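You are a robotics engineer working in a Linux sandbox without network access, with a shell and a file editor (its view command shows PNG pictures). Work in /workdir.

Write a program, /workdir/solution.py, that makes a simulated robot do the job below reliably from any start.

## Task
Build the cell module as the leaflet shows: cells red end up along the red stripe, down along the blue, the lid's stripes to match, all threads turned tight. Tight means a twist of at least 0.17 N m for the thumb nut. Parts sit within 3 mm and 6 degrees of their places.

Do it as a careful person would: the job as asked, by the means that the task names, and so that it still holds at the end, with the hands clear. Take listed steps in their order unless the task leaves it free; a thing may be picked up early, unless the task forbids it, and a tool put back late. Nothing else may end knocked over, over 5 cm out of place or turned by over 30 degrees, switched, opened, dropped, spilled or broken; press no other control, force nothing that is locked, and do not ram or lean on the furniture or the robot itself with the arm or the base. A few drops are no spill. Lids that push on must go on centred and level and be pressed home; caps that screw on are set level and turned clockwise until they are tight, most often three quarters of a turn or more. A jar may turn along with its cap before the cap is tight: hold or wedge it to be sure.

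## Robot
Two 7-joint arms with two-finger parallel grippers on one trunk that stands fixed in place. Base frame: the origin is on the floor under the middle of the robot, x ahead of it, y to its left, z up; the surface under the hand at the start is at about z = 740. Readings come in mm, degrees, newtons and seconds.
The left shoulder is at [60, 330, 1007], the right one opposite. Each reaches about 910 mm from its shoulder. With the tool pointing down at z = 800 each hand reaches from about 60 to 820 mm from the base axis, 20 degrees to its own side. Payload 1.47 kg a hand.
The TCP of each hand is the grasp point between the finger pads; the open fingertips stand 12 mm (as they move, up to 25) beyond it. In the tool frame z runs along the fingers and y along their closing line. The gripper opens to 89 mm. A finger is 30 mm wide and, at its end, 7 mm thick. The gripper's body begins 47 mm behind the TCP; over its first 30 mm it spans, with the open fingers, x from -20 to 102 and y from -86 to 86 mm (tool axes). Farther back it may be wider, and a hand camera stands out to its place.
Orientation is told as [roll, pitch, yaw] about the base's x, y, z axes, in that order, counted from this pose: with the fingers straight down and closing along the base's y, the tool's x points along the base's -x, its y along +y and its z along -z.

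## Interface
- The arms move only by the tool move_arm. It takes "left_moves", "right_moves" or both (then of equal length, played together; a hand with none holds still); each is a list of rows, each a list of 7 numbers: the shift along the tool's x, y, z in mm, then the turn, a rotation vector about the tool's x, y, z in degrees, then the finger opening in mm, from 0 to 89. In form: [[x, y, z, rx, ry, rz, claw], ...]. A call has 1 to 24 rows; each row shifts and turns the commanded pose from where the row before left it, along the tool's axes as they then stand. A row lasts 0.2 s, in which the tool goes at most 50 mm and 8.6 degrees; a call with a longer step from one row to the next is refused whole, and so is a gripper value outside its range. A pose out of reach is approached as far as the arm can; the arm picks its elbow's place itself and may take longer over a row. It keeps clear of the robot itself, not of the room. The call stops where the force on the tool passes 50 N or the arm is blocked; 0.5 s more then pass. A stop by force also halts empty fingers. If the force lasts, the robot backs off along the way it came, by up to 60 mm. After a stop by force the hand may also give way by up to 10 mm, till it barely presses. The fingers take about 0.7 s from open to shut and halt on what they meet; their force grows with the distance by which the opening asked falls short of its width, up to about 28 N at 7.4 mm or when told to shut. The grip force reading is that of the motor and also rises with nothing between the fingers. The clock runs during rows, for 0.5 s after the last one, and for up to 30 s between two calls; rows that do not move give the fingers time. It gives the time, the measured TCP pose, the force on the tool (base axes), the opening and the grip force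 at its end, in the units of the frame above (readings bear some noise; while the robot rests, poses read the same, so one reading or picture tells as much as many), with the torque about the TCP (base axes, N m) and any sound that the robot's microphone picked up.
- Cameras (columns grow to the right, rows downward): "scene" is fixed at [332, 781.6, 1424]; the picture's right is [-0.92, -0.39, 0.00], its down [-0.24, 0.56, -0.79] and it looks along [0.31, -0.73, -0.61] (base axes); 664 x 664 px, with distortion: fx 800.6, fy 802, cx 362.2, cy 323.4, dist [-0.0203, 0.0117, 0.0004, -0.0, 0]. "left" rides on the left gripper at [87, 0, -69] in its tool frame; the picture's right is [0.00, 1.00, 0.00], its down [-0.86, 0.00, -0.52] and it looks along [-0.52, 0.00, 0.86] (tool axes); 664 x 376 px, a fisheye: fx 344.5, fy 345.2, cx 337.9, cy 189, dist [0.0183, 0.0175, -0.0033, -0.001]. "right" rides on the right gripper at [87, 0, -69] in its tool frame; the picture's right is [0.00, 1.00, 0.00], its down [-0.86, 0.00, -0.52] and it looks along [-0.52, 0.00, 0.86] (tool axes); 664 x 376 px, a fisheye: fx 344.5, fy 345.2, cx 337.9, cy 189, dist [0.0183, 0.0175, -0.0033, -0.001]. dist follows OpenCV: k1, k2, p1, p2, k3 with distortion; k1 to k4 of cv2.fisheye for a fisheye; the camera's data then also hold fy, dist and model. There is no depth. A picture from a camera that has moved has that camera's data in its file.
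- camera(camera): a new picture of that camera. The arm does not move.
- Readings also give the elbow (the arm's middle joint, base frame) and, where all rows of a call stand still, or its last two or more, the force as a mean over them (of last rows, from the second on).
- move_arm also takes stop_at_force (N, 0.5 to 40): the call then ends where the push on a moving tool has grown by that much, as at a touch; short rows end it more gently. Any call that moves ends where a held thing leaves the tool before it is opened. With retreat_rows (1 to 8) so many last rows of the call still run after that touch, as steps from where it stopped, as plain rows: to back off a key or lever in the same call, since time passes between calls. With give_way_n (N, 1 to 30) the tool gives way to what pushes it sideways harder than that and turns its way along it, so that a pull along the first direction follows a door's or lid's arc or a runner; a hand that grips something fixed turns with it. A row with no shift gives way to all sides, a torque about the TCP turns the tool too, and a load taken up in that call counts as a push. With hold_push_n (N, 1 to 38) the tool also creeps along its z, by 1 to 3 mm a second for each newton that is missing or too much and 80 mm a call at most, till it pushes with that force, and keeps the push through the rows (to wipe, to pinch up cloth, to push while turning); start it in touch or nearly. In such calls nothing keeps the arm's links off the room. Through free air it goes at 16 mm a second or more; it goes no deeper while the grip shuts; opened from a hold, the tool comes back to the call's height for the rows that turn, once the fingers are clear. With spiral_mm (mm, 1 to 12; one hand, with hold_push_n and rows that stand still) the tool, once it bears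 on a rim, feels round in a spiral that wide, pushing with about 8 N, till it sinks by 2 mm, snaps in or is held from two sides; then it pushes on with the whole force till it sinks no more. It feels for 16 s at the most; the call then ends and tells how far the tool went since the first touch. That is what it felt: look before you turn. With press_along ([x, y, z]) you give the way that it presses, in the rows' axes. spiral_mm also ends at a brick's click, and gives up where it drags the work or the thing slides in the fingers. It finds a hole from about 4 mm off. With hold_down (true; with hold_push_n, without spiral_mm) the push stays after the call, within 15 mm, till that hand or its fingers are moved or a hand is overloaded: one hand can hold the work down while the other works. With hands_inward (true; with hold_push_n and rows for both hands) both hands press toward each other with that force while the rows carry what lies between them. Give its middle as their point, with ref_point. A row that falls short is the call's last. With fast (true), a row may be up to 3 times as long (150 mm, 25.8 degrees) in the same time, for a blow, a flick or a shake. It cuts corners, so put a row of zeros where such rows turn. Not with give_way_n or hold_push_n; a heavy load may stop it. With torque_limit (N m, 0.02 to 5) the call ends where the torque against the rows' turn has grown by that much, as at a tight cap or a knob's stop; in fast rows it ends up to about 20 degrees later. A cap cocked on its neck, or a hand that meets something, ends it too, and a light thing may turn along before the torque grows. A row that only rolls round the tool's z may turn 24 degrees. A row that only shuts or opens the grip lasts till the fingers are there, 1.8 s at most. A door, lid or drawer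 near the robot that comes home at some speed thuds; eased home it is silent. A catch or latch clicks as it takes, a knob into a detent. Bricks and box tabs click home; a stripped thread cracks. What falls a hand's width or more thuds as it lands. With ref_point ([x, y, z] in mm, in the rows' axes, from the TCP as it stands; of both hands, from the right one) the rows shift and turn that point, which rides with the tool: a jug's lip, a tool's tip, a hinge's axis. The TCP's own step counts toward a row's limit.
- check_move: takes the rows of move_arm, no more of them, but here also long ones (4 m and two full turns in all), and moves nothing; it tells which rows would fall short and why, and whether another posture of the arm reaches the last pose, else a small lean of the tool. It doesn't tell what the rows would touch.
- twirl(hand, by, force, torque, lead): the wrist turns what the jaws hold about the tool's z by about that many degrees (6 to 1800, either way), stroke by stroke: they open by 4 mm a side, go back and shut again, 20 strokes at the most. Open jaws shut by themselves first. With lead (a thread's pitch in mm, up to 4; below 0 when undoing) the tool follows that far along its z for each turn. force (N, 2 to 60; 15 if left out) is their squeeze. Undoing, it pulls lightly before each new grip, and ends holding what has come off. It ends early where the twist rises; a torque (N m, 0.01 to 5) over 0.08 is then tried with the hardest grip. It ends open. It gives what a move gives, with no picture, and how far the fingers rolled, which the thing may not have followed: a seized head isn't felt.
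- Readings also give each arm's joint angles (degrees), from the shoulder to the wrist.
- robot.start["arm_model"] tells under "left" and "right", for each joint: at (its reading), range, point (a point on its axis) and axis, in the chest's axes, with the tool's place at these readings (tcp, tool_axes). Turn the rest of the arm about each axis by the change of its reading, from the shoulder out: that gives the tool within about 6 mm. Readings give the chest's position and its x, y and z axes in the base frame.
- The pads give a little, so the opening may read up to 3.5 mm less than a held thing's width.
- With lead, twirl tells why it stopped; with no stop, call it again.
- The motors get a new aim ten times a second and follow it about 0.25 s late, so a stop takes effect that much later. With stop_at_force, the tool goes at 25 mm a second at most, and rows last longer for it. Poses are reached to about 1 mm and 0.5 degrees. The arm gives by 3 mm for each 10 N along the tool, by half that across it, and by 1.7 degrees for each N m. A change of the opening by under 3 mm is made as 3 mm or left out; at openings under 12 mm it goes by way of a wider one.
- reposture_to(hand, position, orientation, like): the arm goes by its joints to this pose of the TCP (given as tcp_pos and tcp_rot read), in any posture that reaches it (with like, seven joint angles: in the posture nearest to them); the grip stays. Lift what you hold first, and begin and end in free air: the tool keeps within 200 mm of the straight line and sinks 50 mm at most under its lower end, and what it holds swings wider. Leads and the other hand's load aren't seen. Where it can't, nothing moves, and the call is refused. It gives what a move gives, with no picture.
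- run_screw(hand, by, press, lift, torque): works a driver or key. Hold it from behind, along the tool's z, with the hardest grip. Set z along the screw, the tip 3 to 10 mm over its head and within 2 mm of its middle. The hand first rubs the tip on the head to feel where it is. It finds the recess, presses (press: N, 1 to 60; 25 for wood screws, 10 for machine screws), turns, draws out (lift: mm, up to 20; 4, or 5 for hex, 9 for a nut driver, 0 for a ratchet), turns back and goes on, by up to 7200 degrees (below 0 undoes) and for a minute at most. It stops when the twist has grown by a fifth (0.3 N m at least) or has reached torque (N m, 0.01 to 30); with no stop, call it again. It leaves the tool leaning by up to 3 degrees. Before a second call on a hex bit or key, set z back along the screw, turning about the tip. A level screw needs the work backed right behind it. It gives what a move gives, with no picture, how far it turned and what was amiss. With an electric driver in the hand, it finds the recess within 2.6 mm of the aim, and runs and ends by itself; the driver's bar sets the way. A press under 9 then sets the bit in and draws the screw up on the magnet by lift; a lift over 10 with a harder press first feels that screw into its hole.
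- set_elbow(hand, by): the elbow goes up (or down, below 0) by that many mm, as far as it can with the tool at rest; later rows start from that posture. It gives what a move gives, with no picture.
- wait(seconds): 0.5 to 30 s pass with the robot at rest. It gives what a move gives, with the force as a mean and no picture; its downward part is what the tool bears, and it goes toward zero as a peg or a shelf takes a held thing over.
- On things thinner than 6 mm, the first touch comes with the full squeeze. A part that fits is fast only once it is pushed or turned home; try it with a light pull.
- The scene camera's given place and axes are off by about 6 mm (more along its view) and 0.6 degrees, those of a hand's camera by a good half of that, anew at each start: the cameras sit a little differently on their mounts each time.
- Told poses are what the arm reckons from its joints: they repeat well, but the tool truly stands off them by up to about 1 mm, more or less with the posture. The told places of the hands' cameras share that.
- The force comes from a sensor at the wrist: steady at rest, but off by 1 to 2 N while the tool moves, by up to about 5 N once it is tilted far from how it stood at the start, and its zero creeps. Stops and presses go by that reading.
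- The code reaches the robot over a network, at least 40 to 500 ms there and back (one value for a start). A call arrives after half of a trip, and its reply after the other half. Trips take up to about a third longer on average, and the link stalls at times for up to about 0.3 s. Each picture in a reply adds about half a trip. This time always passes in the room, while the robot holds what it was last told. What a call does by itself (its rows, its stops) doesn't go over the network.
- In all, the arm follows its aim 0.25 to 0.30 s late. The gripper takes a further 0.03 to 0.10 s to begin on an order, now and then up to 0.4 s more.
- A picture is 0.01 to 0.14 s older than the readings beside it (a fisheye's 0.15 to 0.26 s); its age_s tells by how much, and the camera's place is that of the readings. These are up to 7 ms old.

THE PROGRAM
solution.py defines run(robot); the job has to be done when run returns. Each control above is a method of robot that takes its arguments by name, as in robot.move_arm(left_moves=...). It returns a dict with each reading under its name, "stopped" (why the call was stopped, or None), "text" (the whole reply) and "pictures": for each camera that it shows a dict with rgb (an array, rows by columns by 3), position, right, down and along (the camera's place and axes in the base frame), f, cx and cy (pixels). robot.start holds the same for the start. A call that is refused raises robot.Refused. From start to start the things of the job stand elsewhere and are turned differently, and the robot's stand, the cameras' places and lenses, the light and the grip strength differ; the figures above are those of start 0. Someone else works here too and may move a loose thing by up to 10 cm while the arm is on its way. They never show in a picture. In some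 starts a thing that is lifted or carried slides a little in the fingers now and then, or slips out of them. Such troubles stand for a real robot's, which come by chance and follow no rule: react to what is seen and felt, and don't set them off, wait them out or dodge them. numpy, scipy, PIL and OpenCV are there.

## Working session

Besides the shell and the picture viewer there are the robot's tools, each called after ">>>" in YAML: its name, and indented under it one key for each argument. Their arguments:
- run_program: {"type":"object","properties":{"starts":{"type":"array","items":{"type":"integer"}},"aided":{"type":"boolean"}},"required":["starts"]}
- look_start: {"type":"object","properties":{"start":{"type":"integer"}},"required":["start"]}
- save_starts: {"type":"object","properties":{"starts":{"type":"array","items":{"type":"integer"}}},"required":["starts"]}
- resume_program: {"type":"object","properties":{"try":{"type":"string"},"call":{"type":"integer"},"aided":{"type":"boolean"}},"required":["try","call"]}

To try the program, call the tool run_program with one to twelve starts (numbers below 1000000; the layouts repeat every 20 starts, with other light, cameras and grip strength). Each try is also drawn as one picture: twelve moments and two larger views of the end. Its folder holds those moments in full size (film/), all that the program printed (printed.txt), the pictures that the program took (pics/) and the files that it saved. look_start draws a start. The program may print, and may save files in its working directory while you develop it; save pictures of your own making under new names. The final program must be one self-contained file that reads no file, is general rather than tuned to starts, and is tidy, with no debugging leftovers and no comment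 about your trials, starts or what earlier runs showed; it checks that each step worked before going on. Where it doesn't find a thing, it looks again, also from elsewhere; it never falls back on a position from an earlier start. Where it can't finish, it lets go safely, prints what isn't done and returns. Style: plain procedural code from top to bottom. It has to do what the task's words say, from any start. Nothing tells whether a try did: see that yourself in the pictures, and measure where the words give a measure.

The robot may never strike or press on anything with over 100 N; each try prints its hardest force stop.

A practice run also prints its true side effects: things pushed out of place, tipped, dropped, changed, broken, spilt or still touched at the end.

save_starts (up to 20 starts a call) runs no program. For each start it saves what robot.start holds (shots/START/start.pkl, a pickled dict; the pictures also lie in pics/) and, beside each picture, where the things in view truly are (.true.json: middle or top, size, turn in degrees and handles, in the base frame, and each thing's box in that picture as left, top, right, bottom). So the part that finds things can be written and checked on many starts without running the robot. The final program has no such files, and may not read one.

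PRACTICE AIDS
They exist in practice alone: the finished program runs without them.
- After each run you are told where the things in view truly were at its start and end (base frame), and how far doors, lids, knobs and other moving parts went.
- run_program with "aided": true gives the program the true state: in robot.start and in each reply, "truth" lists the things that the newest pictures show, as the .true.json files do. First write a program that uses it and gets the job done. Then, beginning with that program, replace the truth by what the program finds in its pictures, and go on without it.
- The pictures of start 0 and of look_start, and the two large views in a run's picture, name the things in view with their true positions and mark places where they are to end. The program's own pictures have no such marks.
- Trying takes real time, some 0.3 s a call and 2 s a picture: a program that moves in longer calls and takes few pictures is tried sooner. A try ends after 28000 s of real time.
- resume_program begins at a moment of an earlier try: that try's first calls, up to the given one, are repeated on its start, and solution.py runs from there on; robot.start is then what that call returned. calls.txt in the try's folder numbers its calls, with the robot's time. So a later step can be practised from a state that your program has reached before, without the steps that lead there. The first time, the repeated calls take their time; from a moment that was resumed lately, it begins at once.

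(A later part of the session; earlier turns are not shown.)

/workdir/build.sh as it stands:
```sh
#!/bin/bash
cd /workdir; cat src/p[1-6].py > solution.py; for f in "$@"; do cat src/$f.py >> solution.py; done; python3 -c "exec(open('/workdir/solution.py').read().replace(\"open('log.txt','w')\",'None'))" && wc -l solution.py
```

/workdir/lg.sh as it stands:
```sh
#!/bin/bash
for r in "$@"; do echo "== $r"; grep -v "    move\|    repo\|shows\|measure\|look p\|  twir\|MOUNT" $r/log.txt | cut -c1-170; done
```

>>> run_program:
  starts: [240,243,246,251,255,257]
  aided: true

```text
start 240: the program ran to its end; ended at 894 s after 517 calls; force stops 0; side effects: none; picture: runs/029_start240/film.png
truly, at the start (base frame, mm): battery cell middle [707.0, 429.0, 772.0], turned 73.0 degrees; battery cell middle [498.0, 330.0, 778.0], turned -72.0 degrees; battery cell middle [510.0, 292.0, 778.0], turned -72.0 degrees; battery cell middle [504.0, 16.0, 772.0], turned 2.0 degrees; battery cell middle [535.0, 384.0, 778.0], turned -72.0 degrees; battery cell middle [838.0, 261.0, 772.0], turned 108.0 degrees; battery cell middle [559.0, 308.0, 778.0], turned -72.0 degrees; battery cell middle [706.0, -40.0, 772.0], turned -164.0 degrees; protection board middle [551.0, -124.0, 766.0], turned -64.0 degrees; contact lid middle [704.0, -182.0, 752.0], turned 83.0 degrees; thumb nut middle [404.0, -164.0, 746.0], turned -31.0 degrees; thumb nut middle [553.0, 112.0, 746.0], turned -117.0 degrees; board rest middle [551.0, -124.0, 748.0], turned -64.0 degrees; cell frame middle [650.0, 80.0, 788.0], turned -90.0 degrees; cell block middle [529.0, 319.0, 751.0], turned -72.0 degrees
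truly, at the end (base frame, mm): battery cell middle [707.0, 429.0, 772.0], turned 73.0 degrees; battery cell middle [676.0, 69.0, 779.0], turned -72.0 degrees; battery cell middle [676.0, 93.0, 779.0], turned -72.0 degrees; battery cell middle [504.0, 16.0, 772.0], turned 2.0 degrees; battery cell middle [838.0, 261.0, 772.0], turned 108.0 degrees; battery cell middle [676.0, 47.0, 779.0], turned -72.0 degrees; battery cell middle [706.0, -40.0, 772.0], turned -164.0 degrees; protection board middle [649.0, 81.0, 768.0], turned 90.0 degrees; contact lid middle [704.0, -182.0, 752.0], turned 83.0 degrees; thumb nut middle [404.0, -164.0, 746.0], turned -31.0 degrees; thumb nut middle [553.0, 112.0, 746.0], turned -117.0 degrees; cell block middle [526.0, 320.0, 751.0], turned -73.0 degrees; scrap tray middle [590.0, -650.0, 754.0], turned -90.0 degrees
setback: the board has slid in the fingers
setback: dropped by the harness
setback: no grey cell was found that a hand can take
setback: no grey cell was found that a hand can take
setback: no grey cell was found that a hand can take
setback: the grey cell is not where it was
setback: no grey cell was found that a hand can take
not done: grey cell, red cell, red cell, red cell, red cell, lid, nut, nut, tightening, ti
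built 4 cpu 28

start 243: the program ran to its end; ended at 345 s after 170 calls; force stops 0; side effects: none; picture: runs/029_start243/film.png
truly, at the start (base frame, mm): battery cell middle [413.0, 281.0, 772.0], turned -169.0 degrees; battery cell middle [630.0, 251.0, 778.0], turned -105.0 degrees; battery cell middle [619.0, 212.0, 778.0], turned -105.0 degrees; battery cell middle [449.0, 123.0, 772.0], turned -151.0 degrees; battery cell middle [691.0, 276.0, 778.0], turned -105.0 degrees; battery cell middle [680.0, 237.0, 778.0], turned -105.0 degrees; battery cell middle [670.0, 199.0, 778.0], turned -105.0 degrees; battery cell middle [646.0, -14.0, 772.0], turned 24.0 degrees; protection board middle [383.0, -30.0, 766.0], turned -94.0 degrees; contact lid middle [608.0, -153.0, 752.0], turned -92.0 degrees; thumb nut middle [611.0, -313.0, 746.0], turned -119.0 degrees; thumb nut middle [686.0, -259.0, 746.0], turned 179.0 degrees; board rest middle [383.0, -30.0, 748.0], turned -94.0 degrees; cell frame middle [550.0, 30.0, 788.0], turned -90.0 degrees; cell block middle [650.0, 225.0, 751.0], turned -105.0 degrees
truly, at the end (base frame, mm): battery cell middle [413.0, 281.0, 772.0], turned -169.0 degrees; battery cell middle [577.0, 65.0, 779.0], turned -105.0 degrees; battery cell middle [577.0, 42.0, 779.0], turned -90.0 degrees; battery cell middle [449.0, 123.0, 772.0], turned -151.0 degrees; battery cell middle [577.0, -4.0, 779.0], turned -61.0 degrees; battery cell middle [680.0, 237.0, 778.0], turned -106.0 degrees; battery cell middle [577.0, 19.0, 779.0], turned -90.0 degrees; battery cell middle [646.0, -14.0, 772.0], turned 24.0 degrees; protection board middle [550.0, 31.0, 768.0], turned -90.0 degrees; contact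 lid middle [608.0, -153.0, 752.0], turned -92.0 degrees; thumb nut middle [611.0, -313.0, 746.0], turned -119.0 degrees; thumb nut middle [686.0, -259.0, 746.0], turned 179.0 degrees; scrap tray middle [490.0, -700.0, 754.0], turned -90.0 degrees
setback: the left hand fell short
the cell module is built
built 5 cpu 12

start 246: the program ran to its end; ended at 307 s after 167 calls; force stops 0; side effects: none; picture: runs/029_start246/film.png
truly, at the start (base frame, mm): battery cell middle [673.0, 387.0, 772.0], turned 43.0 degrees; battery cell middle [539.0, 275.0, 778.0], turned -85.0 degrees; battery cell middle [542.0, 236.0, 778.0], turned -85.0 degrees; battery cell middle [378.0, 139.0, 772.0], turned 15.0 degrees; battery cell middle [587.0, 320.0, 778.0], turned -85.0 degrees; battery cell middle [651.0, 269.0, 772.0], turned 170.0 degrees; battery cell middle [594.0, 240.0, 778.0], turned -85.0 degrees; battery cell middle [644.0, 87.0, 772.0], turned 71.0 degrees; protection board middle [530.0, -167.0, 766.0], turned -104.0 degrees; contact lid middle [624.0, -196.0, 752.0], turned 88.0 degrees; thumb nut middle [400.0, -107.0, 746.0], turned 46.0 degrees; thumb nut middle [511.0, -293.0, 746.0], turned 20.0 degrees; cell block middle [566.0, 258.0, 751.0], turned -85.0 degrees; board rest middle [530.0, -167.0, 748.0], turned -104.0 degrees; cell frame middle [550.0, 30.0, 788.0], turned -90.0 degrees; module leaflet middle [825.0, 106.0, 873.0], turned -99.0 degrees
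truly, at the end (base frame, mm): battery cell middle [673.0, 387.0, 772.0], turned 43.0 degrees; battery cell middle [578.0, -3.0, 779.0], turned -85.0 degrees; battery cell middle [578.0, 20.0, 779.0], turned -85.0 degrees; battery cell middle [378.0, 139.0, 772.0], turned 15.0 degrees; battery cell middle [577.0, 66.0, 779.0], turned -161.0 degrees; battery cell middle [651.0, 269.0, 772.0], turned 170.0 degrees; battery cell middle [578.0, 43.0, 779.0], turned -85.0 degrees; battery cell middle [644.0, 87.0, 772.0], turned 71.0 degrees; protection board middle [551.0, 31.0, 768.0], turned -90.0 degrees; contact lid middle [624.0, -196.0, 752.0], turned 88.0 degrees; thumb nut middle [400.0, -107.0, 746.0], turned 46.0 degrees; thumb nut middle [511.0, -293.0, 746.0], turned 20.0 degrees; cell block middle [565.0, 258.0, 751.0], turned -85.0 degrees; scrap tray middle [490.0, -700.0, 754.0], turned -90.0 degrees; board rest middle [528.0, -167.0, 748.0], turned -104.0 degrees
setback: the left hand fell short
the cell module is built
built 5 cpu 11

start 251: the program ran to its end; ended at 557 s after 290 calls; force stops 0; side effects: none; picture: runs/029_start251/film.png
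truly, at the start (base frame, mm): battery cell middle [382.0, 211.0, 772.0], turned 94.0 degrees; battery cell middle [526.0, 268.0, 778.0], turned -81.0 degrees; battery cell middle [532.0, 228.0, 778.0], turned -81.0 degrees; battery cell middle [428.0, 129.0, 772.0], turned 81.0 degrees; battery cell middle [572.0, 315.0, 778.0], turned -81.0 degrees; battery cell middle [662.0, 295.0, 772.0], turned -73.0 degrees; battery cell middle [584.0, 236.0, 778.0], turned -81.0 degrees; battery cell middle [645.0, 62.0, 772.0], turned -153.0 degrees; protection board middle [481.0, -171.0, 766.0], turned -104.0 degrees; contact lid middle [604.0, -209.0, 752.0], turned -92.0 degrees; thumb nut middle [477.0, -356.0, 746.0], turned -168.0 degrees; thumb nut middle [705.0, -280.0, 746.0], turned 111.0 degrees; board rest middle [481.0, -171.0, 748.0], turned -104.0 degrees; cell frame middle [550.0, -20.0, 788.0], turned -90.0 degrees; cell block middle [555.0, 252.0, 751.0], turned -81.0 degrees
truly, at the end (base frame, mm): battery cell middle [382.0, 211.0, 772.0], turned 94.0 degrees; battery cell middle [578.0, -55.0, 779.0], turned -81.0 degrees; battery cell middle [578.0, -32.0, 779.0], turned -81.0 degrees; battery cell middle [428.0, 129.0, 772.0], turned 81.0 degrees; battery cell middle [578.0, -9.0, 779.0], turned -140.0 degrees; battery cell middle [662.0, 295.0, 772.0], turned -73.0 degrees; battery cell middle [577.0, 14.0, 779.0], turned 120.0 degrees; battery cell middle [645.0, 62.0, 772.0], turned -153.0 degrees; protection board middle [551.0, -21.0, 768.0], turned -90.0 degrees; contact lid middle [604.0, -209.0, 752.0], turned -92.0 degrees; thumb nut middle [477.0, -356.0, 746.0], turned -168.0 degrees; thumb nut middle [705.0, -280.0, 746.0],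 turned 111.0 degrees; cell block middle [553.0, 252.0, 751.0], turned -81.0 degrees; board rest middle [481.0, -171.0, 748.0], turned -104.0 degrees; scrap tray middle [490.0, -750.0, 754.0], turned -90.0 degrees
setback: dropped by the harness
setback: stopped in row 4 (left hand): the held thing left the tool; the commanded pose is
the cell module is built
built 5 cpu 18

start 255: the program ran to its end; ended at 462 s after 196 calls; force stops 0; side effects: none; picture: runs/029_start255/film.png
truly, at the start (base frame, mm): battery cell middle [454.0, 296.0, 772.0], turned 59.0 degrees; battery cell middle [539.0, 261.0, 778.0], turned -86.0 degrees; battery cell middle [542.0, 221.0, 778.0], turned -86.0 degrees; battery cell middle [484.0, 106.0, 772.0], turned -148.0 degrees; battery cell middle [588.0, 305.0, 778.0], turned -86.0 degrees; battery cell middle [694.0, 155.0, 772.0], turned 115.0 degrees; battery cell middle [594.0, 225.0, 778.0], turned -86.0 degrees; battery cell middle [436.0, 41.0, 772.0], turned 68.0 degrees; protection board middle [494.0, -185.0, 766.0], turned -100.0 degrees; contact lid middle [627.0, -170.0, 752.0], turned 14.0 degrees; thumb nut middle [341.0, -51.0, 746.0], turned 70.0 degrees; thumb nut middle [534.0, -430.0, 746.0], turned -12.0 degrees; board rest middle [494.0, -185.0, 748.0], turned -100.0 degrees; cell block middle [566.0, 243.0, 751.0], turned -86.0 degrees; cell frame middle [550.0, -20.0, 788.0], turned -90.0 degrees; module leaflet middle [837.0, -67.0, 873.0], turned -94.0 degrees
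truly, at the end (base frame, mm): battery cell middle [454.0, 296.0, 772.0], turned 59.0 degrees; battery cell middle [577.0, -54.0, 779.0], turned -85.0 degrees; battery cell middle [576.0, -31.0, 779.0], turned -85.0 degrees; battery cell middle [484.0, 106.0, 772.0], turned -148.0 degrees; battery cell middle [576.0, -7.0, 779.0], turned -85.0 degrees; battery cell middle [694.0, 155.0, 772.0], turned 115.0 degrees; battery cell middle [577.0, 15.0, 779.0], turned 90.0 degrees; battery cell middle [436.0, 41.0, 772.0], turned 68.0 degrees; protection board middle [549.0, -20.0, 768.0], turned -90.0 degrees; contact lid middle [627.0, -170.0, 752.0], turned 14.0 degrees; thumb nut middle [341.0, -51.0, 746.0], turned 70.0 degrees; thumb nut middle [534.0, -430.0, 746.0], turned -12.0 degrees; cell block middle [563.0, 243.0, 751.0], turned -86.0 degrees; board rest middle [493.0, -185.0, 748.0], turned -100.0 degrees; scrap tray middle [490.0, -750.0, 754.0], turned -90.0 degrees
setback: dropped by the harness
the cell module is built
built 5 cpu 14

start 257: the program ran to its end; ended at 936 s after 477 calls; force stops 0; side effects: none; picture: runs/029_start257/film.png
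truly, at the start (base frame, mm): battery cell middle [457.0, 328.0, 772.0], turned -18.0 degrees; battery cell middle [706.0, 317.0, 778.0], turned -95.0 degrees; battery cell middle [702.0, 277.0, 778.0], turned -95.0 degrees; battery cell middle [482.0, 37.0, 772.0], turned 152.0 degrees; battery cell middle [761.0, 352.0, 778.0], turned -95.0 degrees; battery cell middle [758.0, 312.0, 778.0], turned -95.0 degrees; battery cell middle [754.0, 273.0, 778.0], turned -95.0 degrees; battery cell middle [816.0, 114.0, 772.0], turned -115.0 degrees; protection board middle [569.0, -188.0, 766.0], turned -98.0 degrees; contact lid middle [712.0, -216.0, 752.0], turned -81.0 degrees; thumb nut middle [806.0, -213.0, 746.0], turned 40.0 degrees; thumb nut middle [437.0, -186.0, 746.0], turned -155.0 degrees; board rest middle [569.0, -188.0, 748.0], turned -98.0 degrees; cell frame middle [650.0, 30.0, 788.0], turned -90.0 degrees; cell block middle [730.0, 295.0, 751.0], turned -95.0 degrees
truly, at the end (base frame, mm): battery cell middle [457.0, 328.0, 772.0], turned -18.0 degrees; battery cell middle [677.0, 18.0, 779.0], turned -98.0 degrees; battery cell middle [678.0, -5.0, 779.0], turned -148.0 degrees; battery cell middle [482.0, 37.0, 772.0], turned 152.0 degrees; battery cell middle [757.0, 312.0, 778.0], turned -95.0 degrees; battery cell middle [677.0, 41.0, 779.0], turned 143.0 degrees; battery cell middle [816.0, 114.0, 772.0], turned -115.0 degrees; protection board middle [651.0, 30.0, 768.0], turned -90.0 degrees; contact lid middle [712.0, -216.0, 752.0], turned -81.0 degrees; thumb nut middle [806.0, -213.0, 746.0], turned 40.0 degrees; thumb nut middle [437.0, -186.0, 746.0], turned -155.0 degrees; board rest middle [569.0, -188.0, 748.0], turned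 -98.0 degrees; scrap tray middle [590.0, -700.0, 754.0], turned -90.0 degrees
setback: dropped by the harness
setback: stopped in row 5 (left hand): the held thing left the tool; the commanded pose is
setback: stopped in row 19 (left hand): the held thing left the tool; the commanded pose i
setback: no grey cell was found that a hand can take
setback: no grey cell was found that a hand can take
setback: no grey cell was found that a hand can take
setback: no grey cell was found that a hand can take
not done: grey cell, red cell, red cell, red cell, red cell, lid, nut, nut, tightening, ti
built 4 cpu 23
```

```bash
cd /workdir && for s in 240 257; do ./lg.sh runs/029_start$s | cut -c1-170 | grep -v "strays p[0-9]* \[\] " | sed -n '/EDGE/,$p' | head -48; done; for s in 243 246 251 255; do ./lg.sh runs/029_start$s | cut -c1-170 | sed -n '/EDGE/,$p' | head -12;  done
```

```text
  208 #99 EDGE [280.6  36.8 749. ] 42.50645616661379
  218 #104 PRINT setback: dropped by the harness
  218 #104 RECOVER
  222 #107 SEARCH grey cell 1 [253.2   8.4 918.1]
  225 #109   strays p29 [[188.0, -52.0]] {'grey cell': '3', 'red cell': '4', 'lid': '1', 'nut': '2'}
  225 #109 INSPECT grey cell [188.1 -52.2 755. ]
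  246 #121   LOCATE p35 6 grey cell [265.3 -93.1 886.5] tilt 35 yaw 138 score 0.42 err [-238.7 -109.1  114.5] tilt 0 0.7s
  246 #121   inspected {'grey cell': '3', 'red cell': '4', 'lid': '1', 'nut': '2'} built 1
  249 #123 INSPECT grey cell [253.2   8.4 918.1]
  274 #136   LOCATE p42 6 grey cell [181.4  35.7 892.1] tilt 36 yaw -38 score 0.42 err [-322.6   19.7  120.1] tilt 0 0.7s
  274 #136   inspected {'grey cell': '3', 'red cell': '4', 'lid': '1', 'nut': '2'} built 1
  274 #136 TAKE grey cell  left [560.1 307.9 743. ] tilt 0 cost 9 (18.4, 31, 24)
  309 #153   LETGO short 2.9
  324 #160 TAKE grey cell  left [497. 331. 743.] tilt 0 cost 14 (18.4, 31, 24)
  350 #174   LETGO short 1.1
  355 #178 TAKE grey cell  left [509.2 293.2 743. ] tilt 0 cost 13 (18.4, 31, 24)
  382 #194   LETGO short 0.9
  387 #198 SEARCH grey cell 13 [647.8  81.3 738. ]
  473 #256 PRINT setback: no grey cell was found that a hand can take
  473 #256 RECOVER
  476 #258 SEARCH grey cell 13 [ 419.2 -120.   740. ]
  571 #318 PRINT setback: no grey cell was found that a hand can take
  571 #318 RECOVER
  573 #320 SEARCH grey cell 13 [647.8  81.3 738. ]
  666 #379 PRINT setback: no grey cell was found that a hand can take
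  666 #379 RECOVER
  668 #381 SEARCH grey cell 13 [ 419.2 -120.   740. ]
  754 #434 TAKE grey cell  left [721.5 180.  743. ] tilt 0 cost 27 (18.4, 31, 24)
  759 #436 PRINT setback: the grey cell is not where it was
  759 #436 RECOVER
  762 #438 SEARCH grey cell 1 [721.5 180.  743. ]
  768 #442 INSPECT grey cell [721.5 180.  743. ]
  792 #455   LOCATE p164 6 grey cell [673.2  71.4 790.6] tilt 45 yaw 82 score 0.58 err [-2.8  2.4 11.6] tilt 180 0.7s
  792 #455   inspected {'red cell': '4', 'lid': '1', 'nut': '2'} built 4
  792 #455 SEARCH grey cell 13 [647.8  81.3 738. ]
  886 #514 PRINT setback: no grey cell was found that a hand can take
  886 #514 RECOVER
  894 #517 PRINT not done: grey cell, red cell, red cell, red cell, red cell, lid, nut, nut, tightening, tightening
  147 #62 EDGE [278.2  29.3 749. ] 15.61513276073228
  164 #68 PRINT setback: dropped by the harness
  164 #68 RECOVER
  168 #71 SEARCH grey cell 1 [236.8  19.1 918.1]
  172 #73   strays p19 [[178.0, -36.0]] {'grey cell': '3', 'red cell': '4', 'lid': '1', 'nut': '2'}
  172 #73 INSPECT grey cell [178.2 -36.4 755. ]
  196 #85   LOCATE p25 6 grey cell [247.1 -82.7 849.8] tilt 67 yaw 150 score 0.41 err [-234.9 -119.7   77.8] tilt 0 0.9s
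  196 #85   inspected {'grey cell': '3', 'red cell': '4', 'lid': '1', 'nut': '2'} built 1
  200 #87 INSPECT grey cell [236.8  19.1 918.1]
  227 #100   LOCATE p32 6 grey cell [208.8 -64.9 894.8] tilt 82 yaw 72 score 0.45 err [-273.2 -101.9  122.8] tilt 0 0.7s
  227 #100   inspected {'grey cell': '3', 'red cell': '4', 'lid': '1', 'nut': '2'} built 1
  227 #100 TAKE grey cell  left [698.5 273.  743. ] tilt 5 cost 14 (18.4, 31, 24)
  278 #118   LETGO short -2.6
  284 #122 TAKE grey cell  left [705.  315.5 743. ] tilt 0 cost 17 (18.4, 31, 24)
  314 #137   LETGO short 1.1
  319 #141 TAKE grey cell  left [754.5 268.9 743. ] tilt 0 cost 22 (18.4, 31, 24)
  335 #150 RECOVER
  339 #153 SEARCH grey cell 1 [753.3 274.8 918.8]
  345 #155   strays p43 [[804.0, 282.0]] {'red cell': '4', 'lid': '1', 'nut': '2'}
  345 #155 INSPECT grey cell [804.5 282.2 755. ]
  368 #167   STANDS True
  368 #167   LOCATE p49 6 grey cell [793.9 280.2 761.8] tilt 66 yaw -174 score 0.79 err [-9.1 -1.8  1.8] tilt 68 0.7s
  368 #167   LOCATE p49 6 grey cell [757.  309.7 778.1] tilt 178 yaw -70 score 0.62 err [ 0.  -2.3  0.1] tilt 0 0.7s
  368 #167   inspected {'grey cell': '1*', 'red cell': '4', 'lid': '1', 'nut': '2'} built 3
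  373 #169   strays p50 [[831.0, 286.0]] {'grey cell': '1*', 'red cell': '4', 'lid': '1', 'nut': '2'}
  373 #169 INSPECT grey cell [753.3 274.8 918.8]
  400 #182   STANDS True
  400 #182   LOCATE p56 6 grey cell [799.9 280.9 770.8] tilt 44 yaw -174 score 0.73 err [-3.1 -1.1 10.8] tilt 68 0.7s
  400 #182   LOCATE p56 6 grey cell [802.5 282.  768.8] tilt 50 yaw -176 score 0.58 err [-0.5  0.   8.8] tilt 68 0.7s
  400 #182   inspected {'grey cell': '1*', 'red cell': '4', 'lid': '1', 'nut': '2'} built 3
  400 #182   plan aside grey cell [822.4 283.4 747.5] cost 18 0.6s
  400 #182 TAKE grey cell ASKEW left [822.4 283.4 747.5] tilt 19 cost 18 (18.4, 30, 30)
  422 #192 PUT [480.  -80.  739.2] part tilt 0
  427 #193 RECOVER
  431 #196 SEARCH grey cell 1 [511.5 -42.  896.5]
  439 #200 INSPECT grey cell [511.5 -42.  896.5]
  466 #213   LOCATE p64 6 grey cell [482.7  37.7 783.6] tilt 1 yaw -88 score 0.55 err [ 0.7  0.7 11.6] tilt 0 0.7s
  466 #213   inspected {'grey cell': '1', 'red cell': '4', 'lid': '1', 'nut': '2'} built 3
  466 #213 TAKE grey cell  left [565.  82. 743.] tilt 0 cost 15 (18.4, 31, 24)
  492 #227   LETGO short 1.3
  498 #231 SEARCH grey cell 13 [649.7  28.9 739.2]
  604 #291 PRINT setback: no grey cell was found that a hand can take
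  604 #291 RECOVER
  608 #293 SEARCH grey cell 13 [ 420.1 -120.   740. ]
  713 #352 PRINT setback: no grey cell was found that a hand can take
  713 #352 RECOVER
  716 #354 SEARCH grey cell 13 [649.7  28.9 739.2]
  820 #413 PRINT setback: no grey cell was found that a hand can take
  145 #64 EDGE [271.8 -94.1 749. ] 34.18560887141311
  150 #66 PRINT setback: the left hand fell short
  150 #66 RECOVER
  152 #68 PUT [ 440.  -180.   738.8] part tilt 0
  164 #72   LETGO short 0.4
  169 #75 SEARCH grey cell 1 [ 440.  -180.   738.8]
  178 #79   strays p19 [] {'grey cell': '4', 'red cell': '3', 'lid': '1', 'nut': '2'}
  178 #79 INSPECT grey cell [ 441.2 -178.   743. ]
  201 #91   STANDS True
  201 #91   LOCATE p25 6 grey cell [ 440.6 -177.7  779.2] tilt 0 yaw -42 score 0.60 err [0.6 0.3 7.2] tilt 180 0.7s
  201 #91   inspected {'grey cell': '4', 'red cell': '3', 'lid': '1', 'nut': '2'} built 1
  201 #91 TAKE grey cell  right [ 440.7 -177.6  743. ] tilt 0 cost 7 (18.4, 31, 24)
  134 #64 EDGE [ 285.  -106.4  749. ] 39.85123194134256
  139 #66 PRINT setback: the left hand fell short
  139 #66 RECOVER
  143 #68 PUT [380.   20.  740.8] part tilt 0
  155 #73   LETGO short 1.8
  160 #76 SEARCH grey cell 1 [380.   20.  740.8]
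  162 #78   strays p19 [[649.0, 310.0]] {'grey cell': '4', 'red cell': '4', 'lid': '1', 'nut': '2'}
  162 #78 INSPECT grey cell [380.4  23.7 743. ]
  182 #90   STANDS True
  182 #90   inspected {'grey cell': '4', 'red cell': '4', 'lid': '1', 'nut': '2'} built 1
  182 #90 TAKE grey cell  left [380.2  22.5 743. ] tilt 0 cost 7 (18.4, 31, 24)
  210 #106   LETGO short 2.7
  133 #62 EDGE [264.7 167.8 749. ] 31.791515861317492
  144 #67 PRINT setback: dropped by the harness
  144 #67 RECOVER
  148 #70 SEARCH grey cell 1 [231.5 148.1 919. ]
  154 #73   strays p19 [[231.0, 145.0]] {'grey cell': '3', 'red cell': '4', 'lid': '1', 'nut': '2'}
  154 #73 INSPECT grey cell [230.8 145.  755. ]
  176 #85   LOCATE p25 6 grey cell [231.3 147.2 748.6] tilt 90 yaw -149 score 0.85 err [ 0.3 -0.8 -0.4] tilt 90 0.8s
  176 #85   inspected {'grey cell': '4*', 'red cell': '4', 'lid': '1', 'nut': '2'} built 1
  176 #85   plan aside grey cell [259.1 164.  748.6] cost 67 1.5s
  176 #85 TAKE grey cell ASKEW left [259.1 164.  748.6] tilt 12 cost 67 (65, 80, 80)
  200 #96 PUT [391.4   8.4 748.2] part tilt 90
  208 #100   LETGO short 0.1
  151 #61 EDGE [278.1  68.3 749. ] 42.284107738134225
  163 #66 PRINT setback: dropped by the harness
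  163 #66 RECOVER
  168 #69 SEARCH grey cell 1 [250.6  41.2 918.4]
  174 #72   strays p19 [[239.0, 54.0]] {'grey cell': '3', 'red cell': '4', 'lid': '1', 'nut': '2'}
  174 #72 INSPECT grey cell [239.4  54.3 755. ]
  200 #84   LOCATE p25 6 grey cell [240.7  56.6 748.5] tilt 90 yaw -143 score 0.87 err [-1.3 -0.4 -0.5] tilt 90 0.9s
  200 #84   inspected {'grey cell': '4*', 'red cell': '4', 'lid': '1', 'nut': '2'} built 1
  200 #84   plan aside grey cell [266.7  76.1 748.5] cost 24 1.2s
  200 #84 TAKE grey cell ASKEW left [266.7  76.1 748.5] tilt 55 cost 24 (18.4, 30, 30)
  223 #93 PUT [360.  180.  739.1] part tilt 0
  235 #97   LETGO short 2.4
```

```bash
cd /workdir && ./build.sh dev
```

```text
1552 solution.py
```

>>> run_program:
  starts: [228,231,230,260,261,262,263,264,265,266,267,268]

```text
start 228: the program ran to its end; ended at 858 s after 314 calls; force stops 0; side effects: none; picture: runs/030_start228/film.png
truly, at the start (base frame, mm): battery cell middle [647.0, 359.0, 772.0], turned -82.0 degrees; battery cell middle [488.0, 282.0, 778.0], turned -111.0 degrees; battery cell middle [473.0, 245.0, 778.0], turned -111.0 degrees; battery cell middle [459.0, 208.0, 778.0], turned -111.0 degrees; battery cell middle [551.0, 300.0, 778.0], turned -111.0 degrees; battery cell middle [536.0, 263.0, 778.0], turned -111.0 degrees; battery cell middle [522.0, 226.0, 778.0], turned -111.0 degrees; battery cell middle [715.0, -8.0, 772.0], turned 0.0 degrees; protection board middle [512.0, -119.0, 766.0], turned -93.0 degrees; contact lid middle [686.0, -247.0, 752.0], turned 177.0 degrees; thumb nut middle [481.0, 41.0, 746.0], turned 17.0 degrees; thumb nut middle [577.0, -314.0, 746.0], turned -127.0 degrees; cell block middle [505.0,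 254.0, 751.0], turned -111.0 degrees; board rest middle [512.0, -119.0, 748.0], turned -93.0 degrees; cell frame middle [600.0, 30.0, 788.0], turned -90.0 degrees
truly, at the end (base frame, mm): battery cell middle [572.0, -4.0, 779.0], turned -82.0 degrees; battery cell middle [572.0, 42.0, 779.0], turned -111.0 degrees; battery cell middle [626.0, -4.0, 779.0], turned -157.0 degrees; battery cell middle [572.0, 19.0, 779.0], turned -112.0 degrees; battery cell middle [572.0, 65.0, 779.0], turned 59.0 degrees; protection board middle [599.0, 30.0, 768.0], turned -90.0 degrees; contact lid middle [600.0, 31.0, 824.0], turned -90.0 degrees; thumb nut middle [599.0, -30.0, 824.0], turned -6.0 degrees; thumb nut middle [600.0, 92.0, 824.0], turned -140.0 degrees; cell block middle [504.0, 254.0, 751.0], turned -111.0 degrees; scrap tray middle [540.0, -700.0, 754.0], turned -90.0 degrees
setback: the nut does not stand between the fingers as it should
the cell module is built
built 12 cpu 18

start 231: the program ran to its end; ended at 1234 s after 507 calls; force stops 0; side effects: none; picture: runs/030_start231/film.png
truly, at the start (base frame, mm): battery cell middle [382.0, 211.0, 772.0], turned 94.0 degrees; battery cell middle [526.0, 268.0, 778.0], turned -81.0 degrees; battery cell middle [532.0, 228.0, 778.0], turned -81.0 degrees; battery cell middle [428.0, 129.0, 772.0], turned 81.0 degrees; battery cell middle [572.0, 315.0, 778.0], turned -81.0 degrees; battery cell middle [662.0, 295.0, 772.0], turned -73.0 degrees; battery cell middle [584.0, 236.0, 778.0], turned -81.0 degrees; battery cell middle [645.0, 62.0, 772.0], turned -153.0 degrees; protection board middle [481.0, -171.0, 766.0], turned -104.0 degrees; contact lid middle [604.0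, -209.0, 752.0], turned -92.0 degrees; thumb nut middle [477.0, -356.0, 746.0], turned -168.0 degrees; thumb nut middle [705.0, -280.0, 746.0], turned 111.0 degrees; board rest middle [481.0, -171.0, 748.0], turned -104.0 degrees; cell frame middle [550.0, -20.0, 788.0], turned -90.0 degrees; cell block middle [555.0, 252.0, 751.0], turned -81.0 degrees
truly, at the end (base frame, mm): battery cell middle [523.0, -31.0, 779.0], turned 108.0 degrees; battery cell middle [577.0, -55.0, 779.0], turned -81.0 degrees; battery cell middle [577.0, -31.0, 779.0], turned -81.0 degrees; battery cell middle [523.0, -8.0, 779.0], turned 81.0 degrees; battery cell middle [577.0, -9.0, 779.0], turned -81.0 degrees; battery cell middle [522.0, -54.0, 779.0], turned -74.0 degrees; battery cell middle [577.0, 14.0, 779.0], turned -82.0 degrees; battery cell middle [523.0, 15.0, 779.0], turned -129.0 degrees; protection board middle [550.0, -20.0, 768.0], turned 90.0 degrees; contact lid middle [550.0, -20.0, 824.0], turned -90.0 degrees; thumb nut middle [550.0, -81.0, 824.0], turned 163.0 degrees; thumb nut middle [550.0, 41.0, 824.0], turned 83.0 degrees; cell block middle [554.0, 252.0, 751.0], turned -81.0 degrees; board rest middle [480.0, -171.0, 748.0], turned -106.0 degrees; scrap tray middle [490.0, -750.0, 754.0], turned -90.0 degrees
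setback: stopped in row 5 (left hand): the held thing left the tool; the commanded pose is
setback: stopped in row 4 (left hand): the held thing left the tool; the commanded pose is
setback: stopped in row 5 (left hand): the held thing left the tool; the commanded pose is
the cell module is built
built 12 cpu 39

start 230: the program ran to its end; ended at 970 s after 337 calls; force stops 0; side effects: none; picture: runs/030_start230/film.png
truly, at the start (base frame, mm): battery cell middle [368.0, 237.0, 772.0], turned 84.0 degrees; battery cell middle [529.0, 301.0, 778.0], turned -87.0 degrees; battery cell middle [531.0, 261.0, 778.0], turned -87.0 degrees; battery cell middle [387.0, 191.0, 772.0], turned 6.0 degrees; battery cell middle [579.0, 344.0, 778.0], turned -87.0 degrees; battery cell middle [772.0, 244.0, 772.0], turned 39.0 degrees; battery cell middle [583.0, 264.0, 778.0], turned -87.0 degrees; battery cell middle [641.0, 120.0, 772.0], turned 169.0 degrees; protection board middle [390.0, -30.0, 766.0], turned -114.0 degrees; contact lid middle [653.0, -264.0, 752.0], turned 85.0 degrees; thumb nut middle [452.0, -226.0, 746.0], turned -154.0 degrees; thumb nut middle [388.0, -286.0, 746.0], turned -92.0 degrees; board rest middle [390.0, -30.0, 748.0], turned -114.0 degrees; cell block middle [556.0, 282.0, 751.0], turned -87.0 degrees; cell frame middle [550.0, 30.0, 788.0], turned -90.0 degrees
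truly, at the end (base frame, mm): battery cell middle [523.0, 19.0, 779.0], turned 84.0 degrees; battery cell middle [576.0, -5.0, 779.0], turned -86.0 degrees; battery cell middle [523.0, 42.0, 779.0], turned 6.0 degrees; battery cell middle [523.0, 65.0, 779.0], turned 129.0 degrees; battery cell middle [522.0, -4.0, 779.0], turned 169.0 degrees; protection board middle [550.0, 30.0, 768.0], turned -90.0 degrees; contact lid middle [550.0, 29.0, 824.0], turned -90.0 degrees; thumb nut middle [549.0, -31.0, 824.0], turned 177.0 degrees; thumb nut middle [550.0, 91.0, 824.0], turned -117.0 degrees; cell block middle [553.0, 282.0, 751.0], turned -87.0 degrees; scrap tray middle [490.0, -700.0, 754.0], turned -90.0 degrees
setback: the lid has slid in the fingers
setback: the lid could not be set down
the cell module is built
built 12 cpu 17

start 260: the program ran to its end; ended at 825 s after 304 calls; force stops 0; side effects: none; picture: runs/030_start260/film.png
truly, at the start (base frame, mm): battery cell middle [707.0, 429.0, 772.0], turned 73.0 degrees; battery cell middle [498.0, 330.0, 778.0], turned -72.0 degrees; battery cell middle [510.0, 292.0, 778.0], turned -72.0 degrees; battery cell middle [504.0, 16.0, 772.0], turned 2.0 degrees; battery cell middle [535.0, 384.0, 778.0], turned -72.0 degrees; battery cell middle [838.0, 261.0, 772.0], turned 108.0 degrees; battery cell middle [559.0, 308.0, 778.0], turned -72.0 degrees; battery cell middle [706.0, -40.0, 772.0], turned -164.0 degrees; protection board middle [551.0, -124.0, 766.0], turned -64.0 degrees; contact lid middle [704.0, -182.0, 752.0], turned 83.0 degrees; thumb nut middle [404.0, -164.0, 746.0], turned -31.0 degrees; thumb nut middle [553.0, 112.0, 746.0], turned -117.0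 degrees; cell block middle [529.0, 319.0, 751.0], turned -72.0 degrees; board rest middle [551.0, -124.0, 748.0], turned -64.0 degrees; cell frame middle [650.0, 80.0, 788.0], turned -90.0 degrees
truly, at the end (base frame, mm): battery cell middle [623.0, 69.0, 779.0], turned 72.0 degrees; battery cell middle [623.0, 46.0, 779.0], turned 1.0 degrees; battery cell middle [623.0, 115.0, 779.0], turned -163.0 degrees; battery cell middle [623.0, 92.0, 779.0], turned -135.0 degrees; contact lid middle [651.0, 81.0, 824.0], turned -90.0 degrees; thumb nut middle [649.0, 20.0, 824.0], turned -57.0 degrees; thumb nut middle [650.0, 142.0, 824.0], turned -144.0 degrees; cell block middle [528.0, 319.0, 751.0], turned -72.0 degrees; scrap tray middle [590.0, -650.0, 754.0], turned -90.0 degrees
the cell module is built
built 12 cpu 16

start 261: the program ran to its end; ended at 1004 s after 371 calls; force stops 0; side effects: none; picture: runs/030_start261/film.png
truly, at the start (base frame, mm): battery cell middle [576.0, 260.0, 772.0], turned 61.0 degrees; battery cell middle [679.0, 283.0, 778.0], turned -97.0 degrees; battery cell middle [674.0, 244.0, 778.0], turned -97.0 degrees; battery cell middle [669.0, 204.0, 778.0], turned -97.0 degrees; battery cell middle [735.0, 317.0, 778.0], turned -97.0 degrees; battery cell middle [793.0, 201.0, 772.0], turned 23.0 degrees; battery cell middle [725.0, 238.0, 778.0], turned -97.0 degrees; battery cell middle [672.0, 129.0, 772.0], turned 77.0 degrees; protection board middle [552.0, -181.0, 766.0], turned -94.0 degrees; contact lid middle [735.0, -337.0, 752.0], turned 24.0 degrees; thumb nut middle [665.0, -200.0, 746.0], turned 81.0 degrees; thumb nut middle [760.0, -212.0, 746.0], turned -143.0 degrees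; board rest middle [552.0, -181.0, 748.0], turned -94.0 degrees; cell block middle [702.0, 260.0, 751.0], turned -97.0 degrees; cell frame middle [700.0, -20.0, 788.0], turned -90.0 degrees
truly, at the end (base frame, mm): battery cell middle [673.0, 15.0, 779.0], turned 60.0 degrees; battery cell middle [727.0, -55.0, 779.0], turned -98.0 degrees; battery cell middle [673.0, -8.0, 779.0], turned -97.0 degrees; battery cell middle [673.0, -54.0, 779.0], turned -55.0 degrees; battery cell middle [673.0, -31.0, 779.0], turned 78.0 degrees; protection board middle [700.0, -20.0, 768.0], turned -90.0 degrees; contact lid middle [701.0, -19.0, 824.0], turned -90.0 degrees; thumb nut middle [700.0, 41.0, 824.0], turned 54.0 degrees; thumb nut middle [700.0, -81.0, 824.0], turned -140.0 degrees; board rest middle [550.0, -177.0, 748.0], turned -93.0 degrees
setback: stopped in row 5 (right hand): the held thing left the tool; the commanded pose i
the cell module is built
built 12 cpu 33

start 262: the program ran to its end; ended at 882 s after 321 calls; force stops 0; side effects: none; picture: runs/030_start262/film.png
truly, at the start (base frame, mm): battery cell middle [710.0, 287.0, 772.0], turned 33.0 degrees; battery cell middle [594.0, 224.0, 778.0], turned -83.0 degrees; battery cell middle [599.0, 185.0, 778.0], turned -83.0 degrees; battery cell middle [539.0, 169.0, 772.0], turned 120.0 degrees; battery cell middle [641.0, 270.0, 778.0], turned -83.0 degrees; battery cell middle [646.0, 230.0, 778.0], turned -83.0 degrees; battery cell middle [651.0, 191.0, 778.0], turned -83.0 degrees; battery cell middle [731.0, 164.0, 772.0], turned -114.0 degrees; protection board middle [518.0, -211.0, 766.0], turned -68.0 degrees; contact lid middle [715.0, -238.0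, 752.0], turned -85.0 degrees; thumb nut middle [781.0, -78.0, 746.0], turned 25.0 degrees; thumb nut middle [786.0, -399.0, 746.0], turned 29.0 degrees; board rest middle [518.0, -211.0, 748.0], turned -68.0 degrees; cell frame middle [650.0, -20.0, 788.0], turned -90.0 degrees; cell block middle [622.0, 208.0, 751.0], turned -83.0 degrees; module leaflet middle [950.0, -109.0, 873.0], turned -81.0 degrees
truly, at the end (base frame, mm): battery cell middle [623.0, -31.0, 779.0], turned 33.0 degrees; battery cell middle [677.0, -55.0, 779.0], turned -83.0 degrees; battery cell middle [623.0, 15.0, 779.0], turned 120.0 degrees; battery cell middle [623.0, -8.0, 779.0], turned -83.0 degrees; battery cell middle [623.0, -54.0, 779.0], turned -114.0 degrees; protection board middle [650.0, -20.0, 768.0], turned -90.0 degrees; contact lid middle [650.0, -19.0, 824.0], turned -90.0 degrees; thumb nut middle [650.0, -81.0, 824.0], turned 30.0 degrees; thumb nut middle [650.0, 41.0, 824.0], turned 49.0 degrees; board rest middle [516.0, -211.0, 748.0], turned -68.0 degrees
setback: the nut is not where it was
the cell module is built
built 12 cpu 17

start 263: the program ran to its end; ended at 954 s after 326 calls; force stops 0; side effects: none; picture: runs/030_start263/film.png
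truly, at the start (base frame, mm): battery cell middle [413.0, 281.0, 772.0], turned -169.0 degrees; battery cell middle [630.0, 251.0, 778.0], turned -105.0 degrees; battery cell middle [619.0, 212.0, 778.0], turned -105.0 degrees; battery cell middle [449.0, 123.0, 772.0], turned -151.0 degrees; battery cell middle [691.0, 276.0, 778.0], turned -105.0 degrees; battery cell middle [680.0, 237.0, 778.0], turned -105.0 degrees; battery cell middle [670.0, 199.0, 778.0], turned -105.0 degrees; battery cell middle [646.0, -14.0, 772.0], turned 24.0 degrees; protection board middle [383.0, -30.0, 766.0], turned -94.0 degrees; contact lid middle [608.0, -153.0, 752.0], turned -92.0 degrees; thumb nut middle [611.0, -313.0, 746.0], turned -119.0 degrees; thumb nut middle [686.0, -259.0, 746.0], turned 179.0 degrees; board rest middle [383.0, -30.0, 748.0], turned -94.0 degrees; cell frame middle [550.0, 30.0, 788.0], turned -90.0 degrees; cell block middle [650.0, 225.0, 751.0], turned -105.0 degrees
truly, at the end (base frame, mm): battery cell middle [522.0, 64.0, 779.0], turned -169.0 degrees; battery cell middle [577.0, 41.0, 779.0], turned -150.0 degrees; battery cell middle [577.0, -5.0, 779.0], turned -150.0 degrees; battery cell middle [522.0, 18.0, 779.0], turned -151.0 degrees; battery cell middle [577.0, 18.0, 779.0], turned -97.0 degrees; battery cell middle [522.0, 41.0, 779.0], turned -105.0 degrees; battery cell middle [576.0, 64.0, 779.0], turned -105.0 degrees; battery cell middle [522.0, -5.0, 779.0], turned 25.0 degrees; protection board middle [549.0, 29.0, 768.0], turned -90.0 degrees; contact lid middle [549.0, 30.0, 824.0], turned -90.0 degrees; thumb nut middle [550.0, 90.0, 824.0], turned -141.0 degrees; thumb nut middle [549.0, -32.0, 824.0], turned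 157.0 degrees; scrap tray middle [490.0, -700.0, 754.0], turned -90.0 degrees
setback: stopped in row 4 (right hand): the held thing left the tool; the commanded pose i
the cell module is built
built 12 cpu 18

start 264: the program ran to its end; ended at 1326 s after 512 calls; force stops 0; side effects: none; picture: runs/030_start264/film.png
truly, at the start (base frame, mm): battery cell middle [635.0, 381.0, 772.0], turned 59.0 degrees; battery cell middle [543.0, 271.0, 778.0], turned -91.0 degrees; battery cell middle [542.0, 231.0, 778.0], turned -91.0 degrees; battery cell middle [452.0, 183.0, 772.0], turned -149.0 degrees; battery cell middle [596.0, 310.0, 778.0], turned -91.0 degrees; battery cell middle [595.0, 270.0, 778.0], turned -91.0 degrees; battery cell middle [594.0, 230.0, 778.0], turned -91.0 degrees; battery cell middle [678.0, 190.0, 772.0], turned 121.0 degrees; protection board middle [557.0, -134.0, 766.0], turned -98.0 degrees; contact lid middle [708.0, -278.0, 752.0], turned 148.0 degrees; thumb nut middle [464.0, 0.0, 746.0], turned 61.0 degrees; thumb nut middle [382.0, -335.0, 746.0], turned 66.0 degrees; cell block middle [569.0, 250.0, 751.0], turned -91.0 degrees; board rest middle [557.0, -134.0, 748.0], turned -98.0 degrees; cell frame middle [600.0, 30.0, 788.0], turned -90.0 degrees
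truly, at the end (base frame, mm): battery cell middle [573.0, 18.0, 779.0], turned 57.0 degrees; battery cell middle [627.0, 41.0, 779.0], turned -93.0 degrees; battery cell middle [573.0, -4.0, 779.0], turned 136.0 degrees; battery cell middle [573.0, 41.0, 779.0], turned -91.0 degrees; battery cell middle [627.0, 64.0, 779.0], turned -99.0 degrees; battery cell middle [573.0, 65.0, 779.0], turned 120.0 degrees; protection board middle [600.0, 30.0, 768.0], turned -90.0 degrees; contact lid middle [601.0, 30.0, 824.0], turned -90.0 degrees; thumb nut middle [600.0, 91.0, 824.0], turned 30.0 degrees; thumb nut middle [599.0, -31.0, 824.0], turned 39.0 degrees; cell block middle [568.0, 250.0, 751.0], turned -91.0 degrees; scrap tray middle [540.0, -700.0, 754.0], turned -90.0 degrees
setback: stopped in row 4 (left hand): the held thing left the tool; the commanded pose is
setback: stopped in row 5 (left hand): the held thing left the tool; the commanded pose is
setback: stopped in row 8 (left hand): the held thing left the tool; the commanded pose is
setback: stopped in row 3 (right hand): the held thing left the tool; the commanded pose i
the cell module is built
built 12 cpu 34

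start 265: the program ran to its end; ended at 845 s after 301 calls; force stops 0; side effects: none; picture: runs/030_start265/film.png
truly, at the start (base frame, mm): battery cell middle [621.0, 208.0, 772.0], turned 72.0 degrees; battery cell middle [439.0, 119.0, 778.0], turned -107.0 degrees; battery cell middle [428.0, 81.0, 778.0], turned -107.0 degrees; battery cell middle [416.0, 43.0, 778.0], turned -107.0 degrees; battery cell middle [501.0, 142.0, 778.0], turned -107.0 degrees; battery cell middle [651.0, 131.0, 772.0], turned -41.0 degrees; battery cell middle [477.0, 66.0, 778.0], turned -107.0 degrees; battery cell middle [646.0, -121.0, 772.0], turned -104.0 degrees; protection board middle [526.0, -323.0, 766.0], turned -65.0 degrees; contact lid middle [665.0, -330.0, 752.0], turned 168.0 degrees; thumb nut middle [351.0, -200.0, 746.0], turned 42.0 degrees; thumb nut middle [502.0, -434.0, 746.0], turned 149.0 degrees; cell block middle [458.0, 93.0, 751.0], turned -107.0 degrees; cell frame middle [550.0, -120.0, 788.0], turned -90.0 degrees; board rest middle [526.0, -323.0, 748.0], turned -65.0 degrees
truly, at the end (base frame, mm): battery cell middle [523.0, -131.0, 779.0], turned 72.0 degrees; battery cell middle [577.0, -131.0, 779.0], turned -101.0 degrees; battery cell middle [577.0, -85.0, 779.0], turned -92.0 degrees; battery cell middle [523.0, -85.0, 779.0], turned -108.0 degrees; battery cell middle [577.0, -154.0, 779.0], turned -107.0 degrees; battery cell middle [523.0, -154.0, 779.0], turned -41.0 degrees; battery cell middle [577.0, -108.0, 779.0], turned -92.0 degrees; battery cell middle [523.0, -108.0, 779.0], turned -103.0 degrees; protection board middle [550.0, -120.0, 768.0], turned -90.0 degrees; contact lid middle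 [551.0, -119.0, 824.0], turned -91.0 degrees; thumb nut middle [550.0, -181.0, 824.0], turned 14.0 degrees; thumb nut middle [551.0, -59.0, 824.0], turned 125.0 degrees; board rest middle [527.0, -322.0, 748.0], turned -66.0 degrees
the cell module is built
built 12 cpu 16

start 266: the program ran to its end; ended at 818 s after 298 calls; force stops 0; side effects: none; picture: runs/030_start266/film.png
truly, at the start (base frame, mm): battery cell middle [673.0, 387.0, 772.0], turned 43.0 degrees; battery cell middle [539.0, 275.0, 778.0], turned -85.0 degrees; battery cell middle [542.0, 236.0, 778.0], turned -85.0 degrees; battery cell middle [378.0, 139.0, 772.0], turned 15.0 degrees; battery cell middle [587.0, 320.0, 778.0], turned -85.0 degrees; battery cell middle [651.0, 269.0, 772.0], turned 170.0 degrees; battery cell middle [594.0, 240.0, 778.0], turned -85.0 degrees; battery cell middle [644.0, 87.0, 772.0], turned 71.0 degrees; protection board middle [530.0, -167.0, 766.0], turned -104.0 degrees; contact lid middle [624.0, -196.0, 752.0], turned 88.0 degrees; thumb nut middle [400.0, -107.0, 746.0], turned 46.0 degrees; thumb nut middle [511.0, -293.0, 746.0], turned 20.0 degrees; cell frame middle [550.0, 30.0, 788.0], turned -90.0 degrees; board rest middle [530.0, -167.0, 748.0], turned -104.0 degrees; cell block middle [566.0, 258.0, 751.0], turned -85.0 degrees
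truly, at the end (base frame, mm): battery cell middle [523.0, 42.0, 779.0], turned 43.0 degrees; battery cell middle [577.0, -4.0, 779.0], turned -85.0 degrees; battery cell middle [577.0, 18.0, 779.0], turned -86.0 degrees; battery cell middle [523.0, -4.0, 779.0], turned 15.0 degrees; battery cell middle [577.0, 65.0, 779.0], turned -86.0 degrees; battery cell middle [523.0, 19.0, 779.0], turned 169.0 degrees; battery cell middle [577.0, 42.0, 779.0], turned -86.0 degrees; battery cell middle [523.0, 65.0, 779.0], turned 70.0 degrees; protection board middle [550.0, 30.0, 768.0], turned -90.0 degrees; contact lid middle [551.0, 30.0, 824.0], turned -90.0 degrees; thumb nut middle [550.0, 91.0, 824.0], turned 21.0 degrees; thumb nut middle [550.0, -31.0, 824.0], turned -15.0 degrees; cell block middle [564.0, 258.0, 751.0], turned -85.0 degrees; scrap tray middle [490.0, -700.0, 754.0], turned -90.0 degrees; board rest middle [529.0, -167.0, 748.0], turned -104.0 degrees
the cell module is built
built 12 cpu 17

start 267: the program ran to its end; ended at 845 s after 324 calls; force stops 0; side effects: none; picture: runs/030_start267/film.png
truly, at the start (base frame, mm): battery cell middle [356.0, 312.0, 772.0], turned 100.0 degrees; battery cell middle [584.0, 362.0, 778.0], turned -82.0 degrees; battery cell middle [589.0, 322.0, 778.0], turned -82.0 degrees; battery cell middle [410.0, 65.0, 772.0], turned 26.0 degrees; battery cell middle [630.0, 408.0, 778.0], turned -82.0 degrees; battery cell middle [635.0, 369.0, 778.0], turned -82.0 degrees; battery cell middle [641.0, 329.0, 778.0], turned -82.0 degrees; battery cell middle [666.0, 69.0, 772.0], turned -71.0 degrees; protection board middle [535.0, -110.0, 766.0], turned -77.0 degrees; contact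 lid middle [614.0, -245.0, 752.0], turned -82.0 degrees; thumb nut middle [703.0, -5.0, 746.0], turned -67.0 degrees; thumb nut middle [391.0, -68.0, 746.0], turned -157.0 degrees; board rest middle [535.0, -110.0, 748.0], turned -77.0 degrees; cell frame middle [550.0, 80.0, 788.0], turned -90.0 degrees; cell block middle [612.0, 345.0, 751.0], turned -82.0 degrees; module leaflet middle [845.0, 9.0, 873.0], turned -91.0 degrees
truly, at the end (base frame, mm): battery cell middle [522.0, 46.0, 779.0], turned 101.0 degrees; battery cell middle [577.0, 68.0, 779.0], turned -82.0 degrees; battery cell middle [577.0, 91.0, 779.0], turned -82.0 degrees; battery cell middle [522.0, 92.0, 779.0], turned 26.0 degrees; battery cell middle [577.0, 45.0, 779.0], turned -141.0 degrees; battery cell middle [522.0, 68.0, 779.0], turned -82.0 degrees; battery cell middle [577.0, 114.0, 779.0], turned -81.0 degrees; battery cell middle [523.0, 115.0, 779.0], turned -72.0 degrees; protection board middle [550.0, 80.0, 768.0], turned -90.0 degrees; contact lid middle [550.0, 80.0, 824.0], turned -90.0 degrees; thumb nut middle [550.0, 141.0, 824.0], turned -74.0 degrees; thumb nut middle [549.0, 19.0, 824.0], turned -45.0 degrees; scrap tray middle [490.0, -650.0, 754.0], turned -90.0 degrees; cell block middle [610.0, 345.0, 751.0], turned -82.0 degrees
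setback: the nut has slid in the fingers
the cell module is built
built 12 cpu 17

start 268: the program ran to its end; ended at 853 s after 308 calls; force stops 0; side effects: none; picture: runs/030_start268/film.png
truly, at the start (base frame, mm): battery cell middle [648.0, 359.0, 772.0], turned -82.0 degrees; battery cell middle [488.0, 282.0, 778.0], turned -112.0 degrees; battery cell middle [473.0, 245.0, 778.0], turned -112.0 degrees; battery cell middle [459.0, 208.0, 778.0], turned -112.0 degrees; battery cell middle [551.0, 300.0, 778.0], turned -112.0 degrees; battery cell middle [536.0, 263.0, 778.0], turned -112.0 degrees; battery cell middle [522.0, 226.0, 778.0], turned -112.0 degrees; battery cell middle [715.0, -8.0, 772.0], turned 0.0 degrees; protection board middle [512.0, -119.0, 766.0], turned -93.0 degrees; contact lid middle [686.0, -247.0, 752.0], turned 177.0 degrees; thumb nut middle [481.0, 40.0, 746.0], turned 17.0 degrees; thumb nut middle [577.0, -314.0, 746.0], turned -127.0 degrees; cell block middle [505.0, 254.0, 751.0], turned -112.0 degrees; board rest middle [512.0, -119.0, 748.0], turned -93.0 degrees; cell frame middle [600.0, 30.0, 788.0], turned -90.0 degrees
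truly, at the end (base frame, mm): battery cell middle [572.0, -5.0, 779.0], turned -83.0 degrees; battery cell middle [573.0, 42.0, 779.0], turned -108.0 degrees; battery cell middle [626.0, -5.0, 779.0], turned -172.0 degrees; battery cell middle [573.0, 19.0, 779.0], turned -114.0 degrees; battery cell middle [573.0, 64.0, 779.0], turned 102.0 degrees; protection board middle [600.0, 30.0, 768.0], turned -91.0 degrees; contact lid middle [600.0, 30.0, 824.0], turned -91.0 degrees; thumb nut middle [601.0, 91.0, 824.0], turned -8.0 degrees; thumb nut middle [599.0, -31.0, 824.0], turned -162.0 degrees; cell block middle [501.0, 254.0, 751.0], turned -112.0 degrees; scrap tray middle [540.0, -700.0, 754.0], turned -90.0 degrees
the cell module is built
built 12 cpu 17
```

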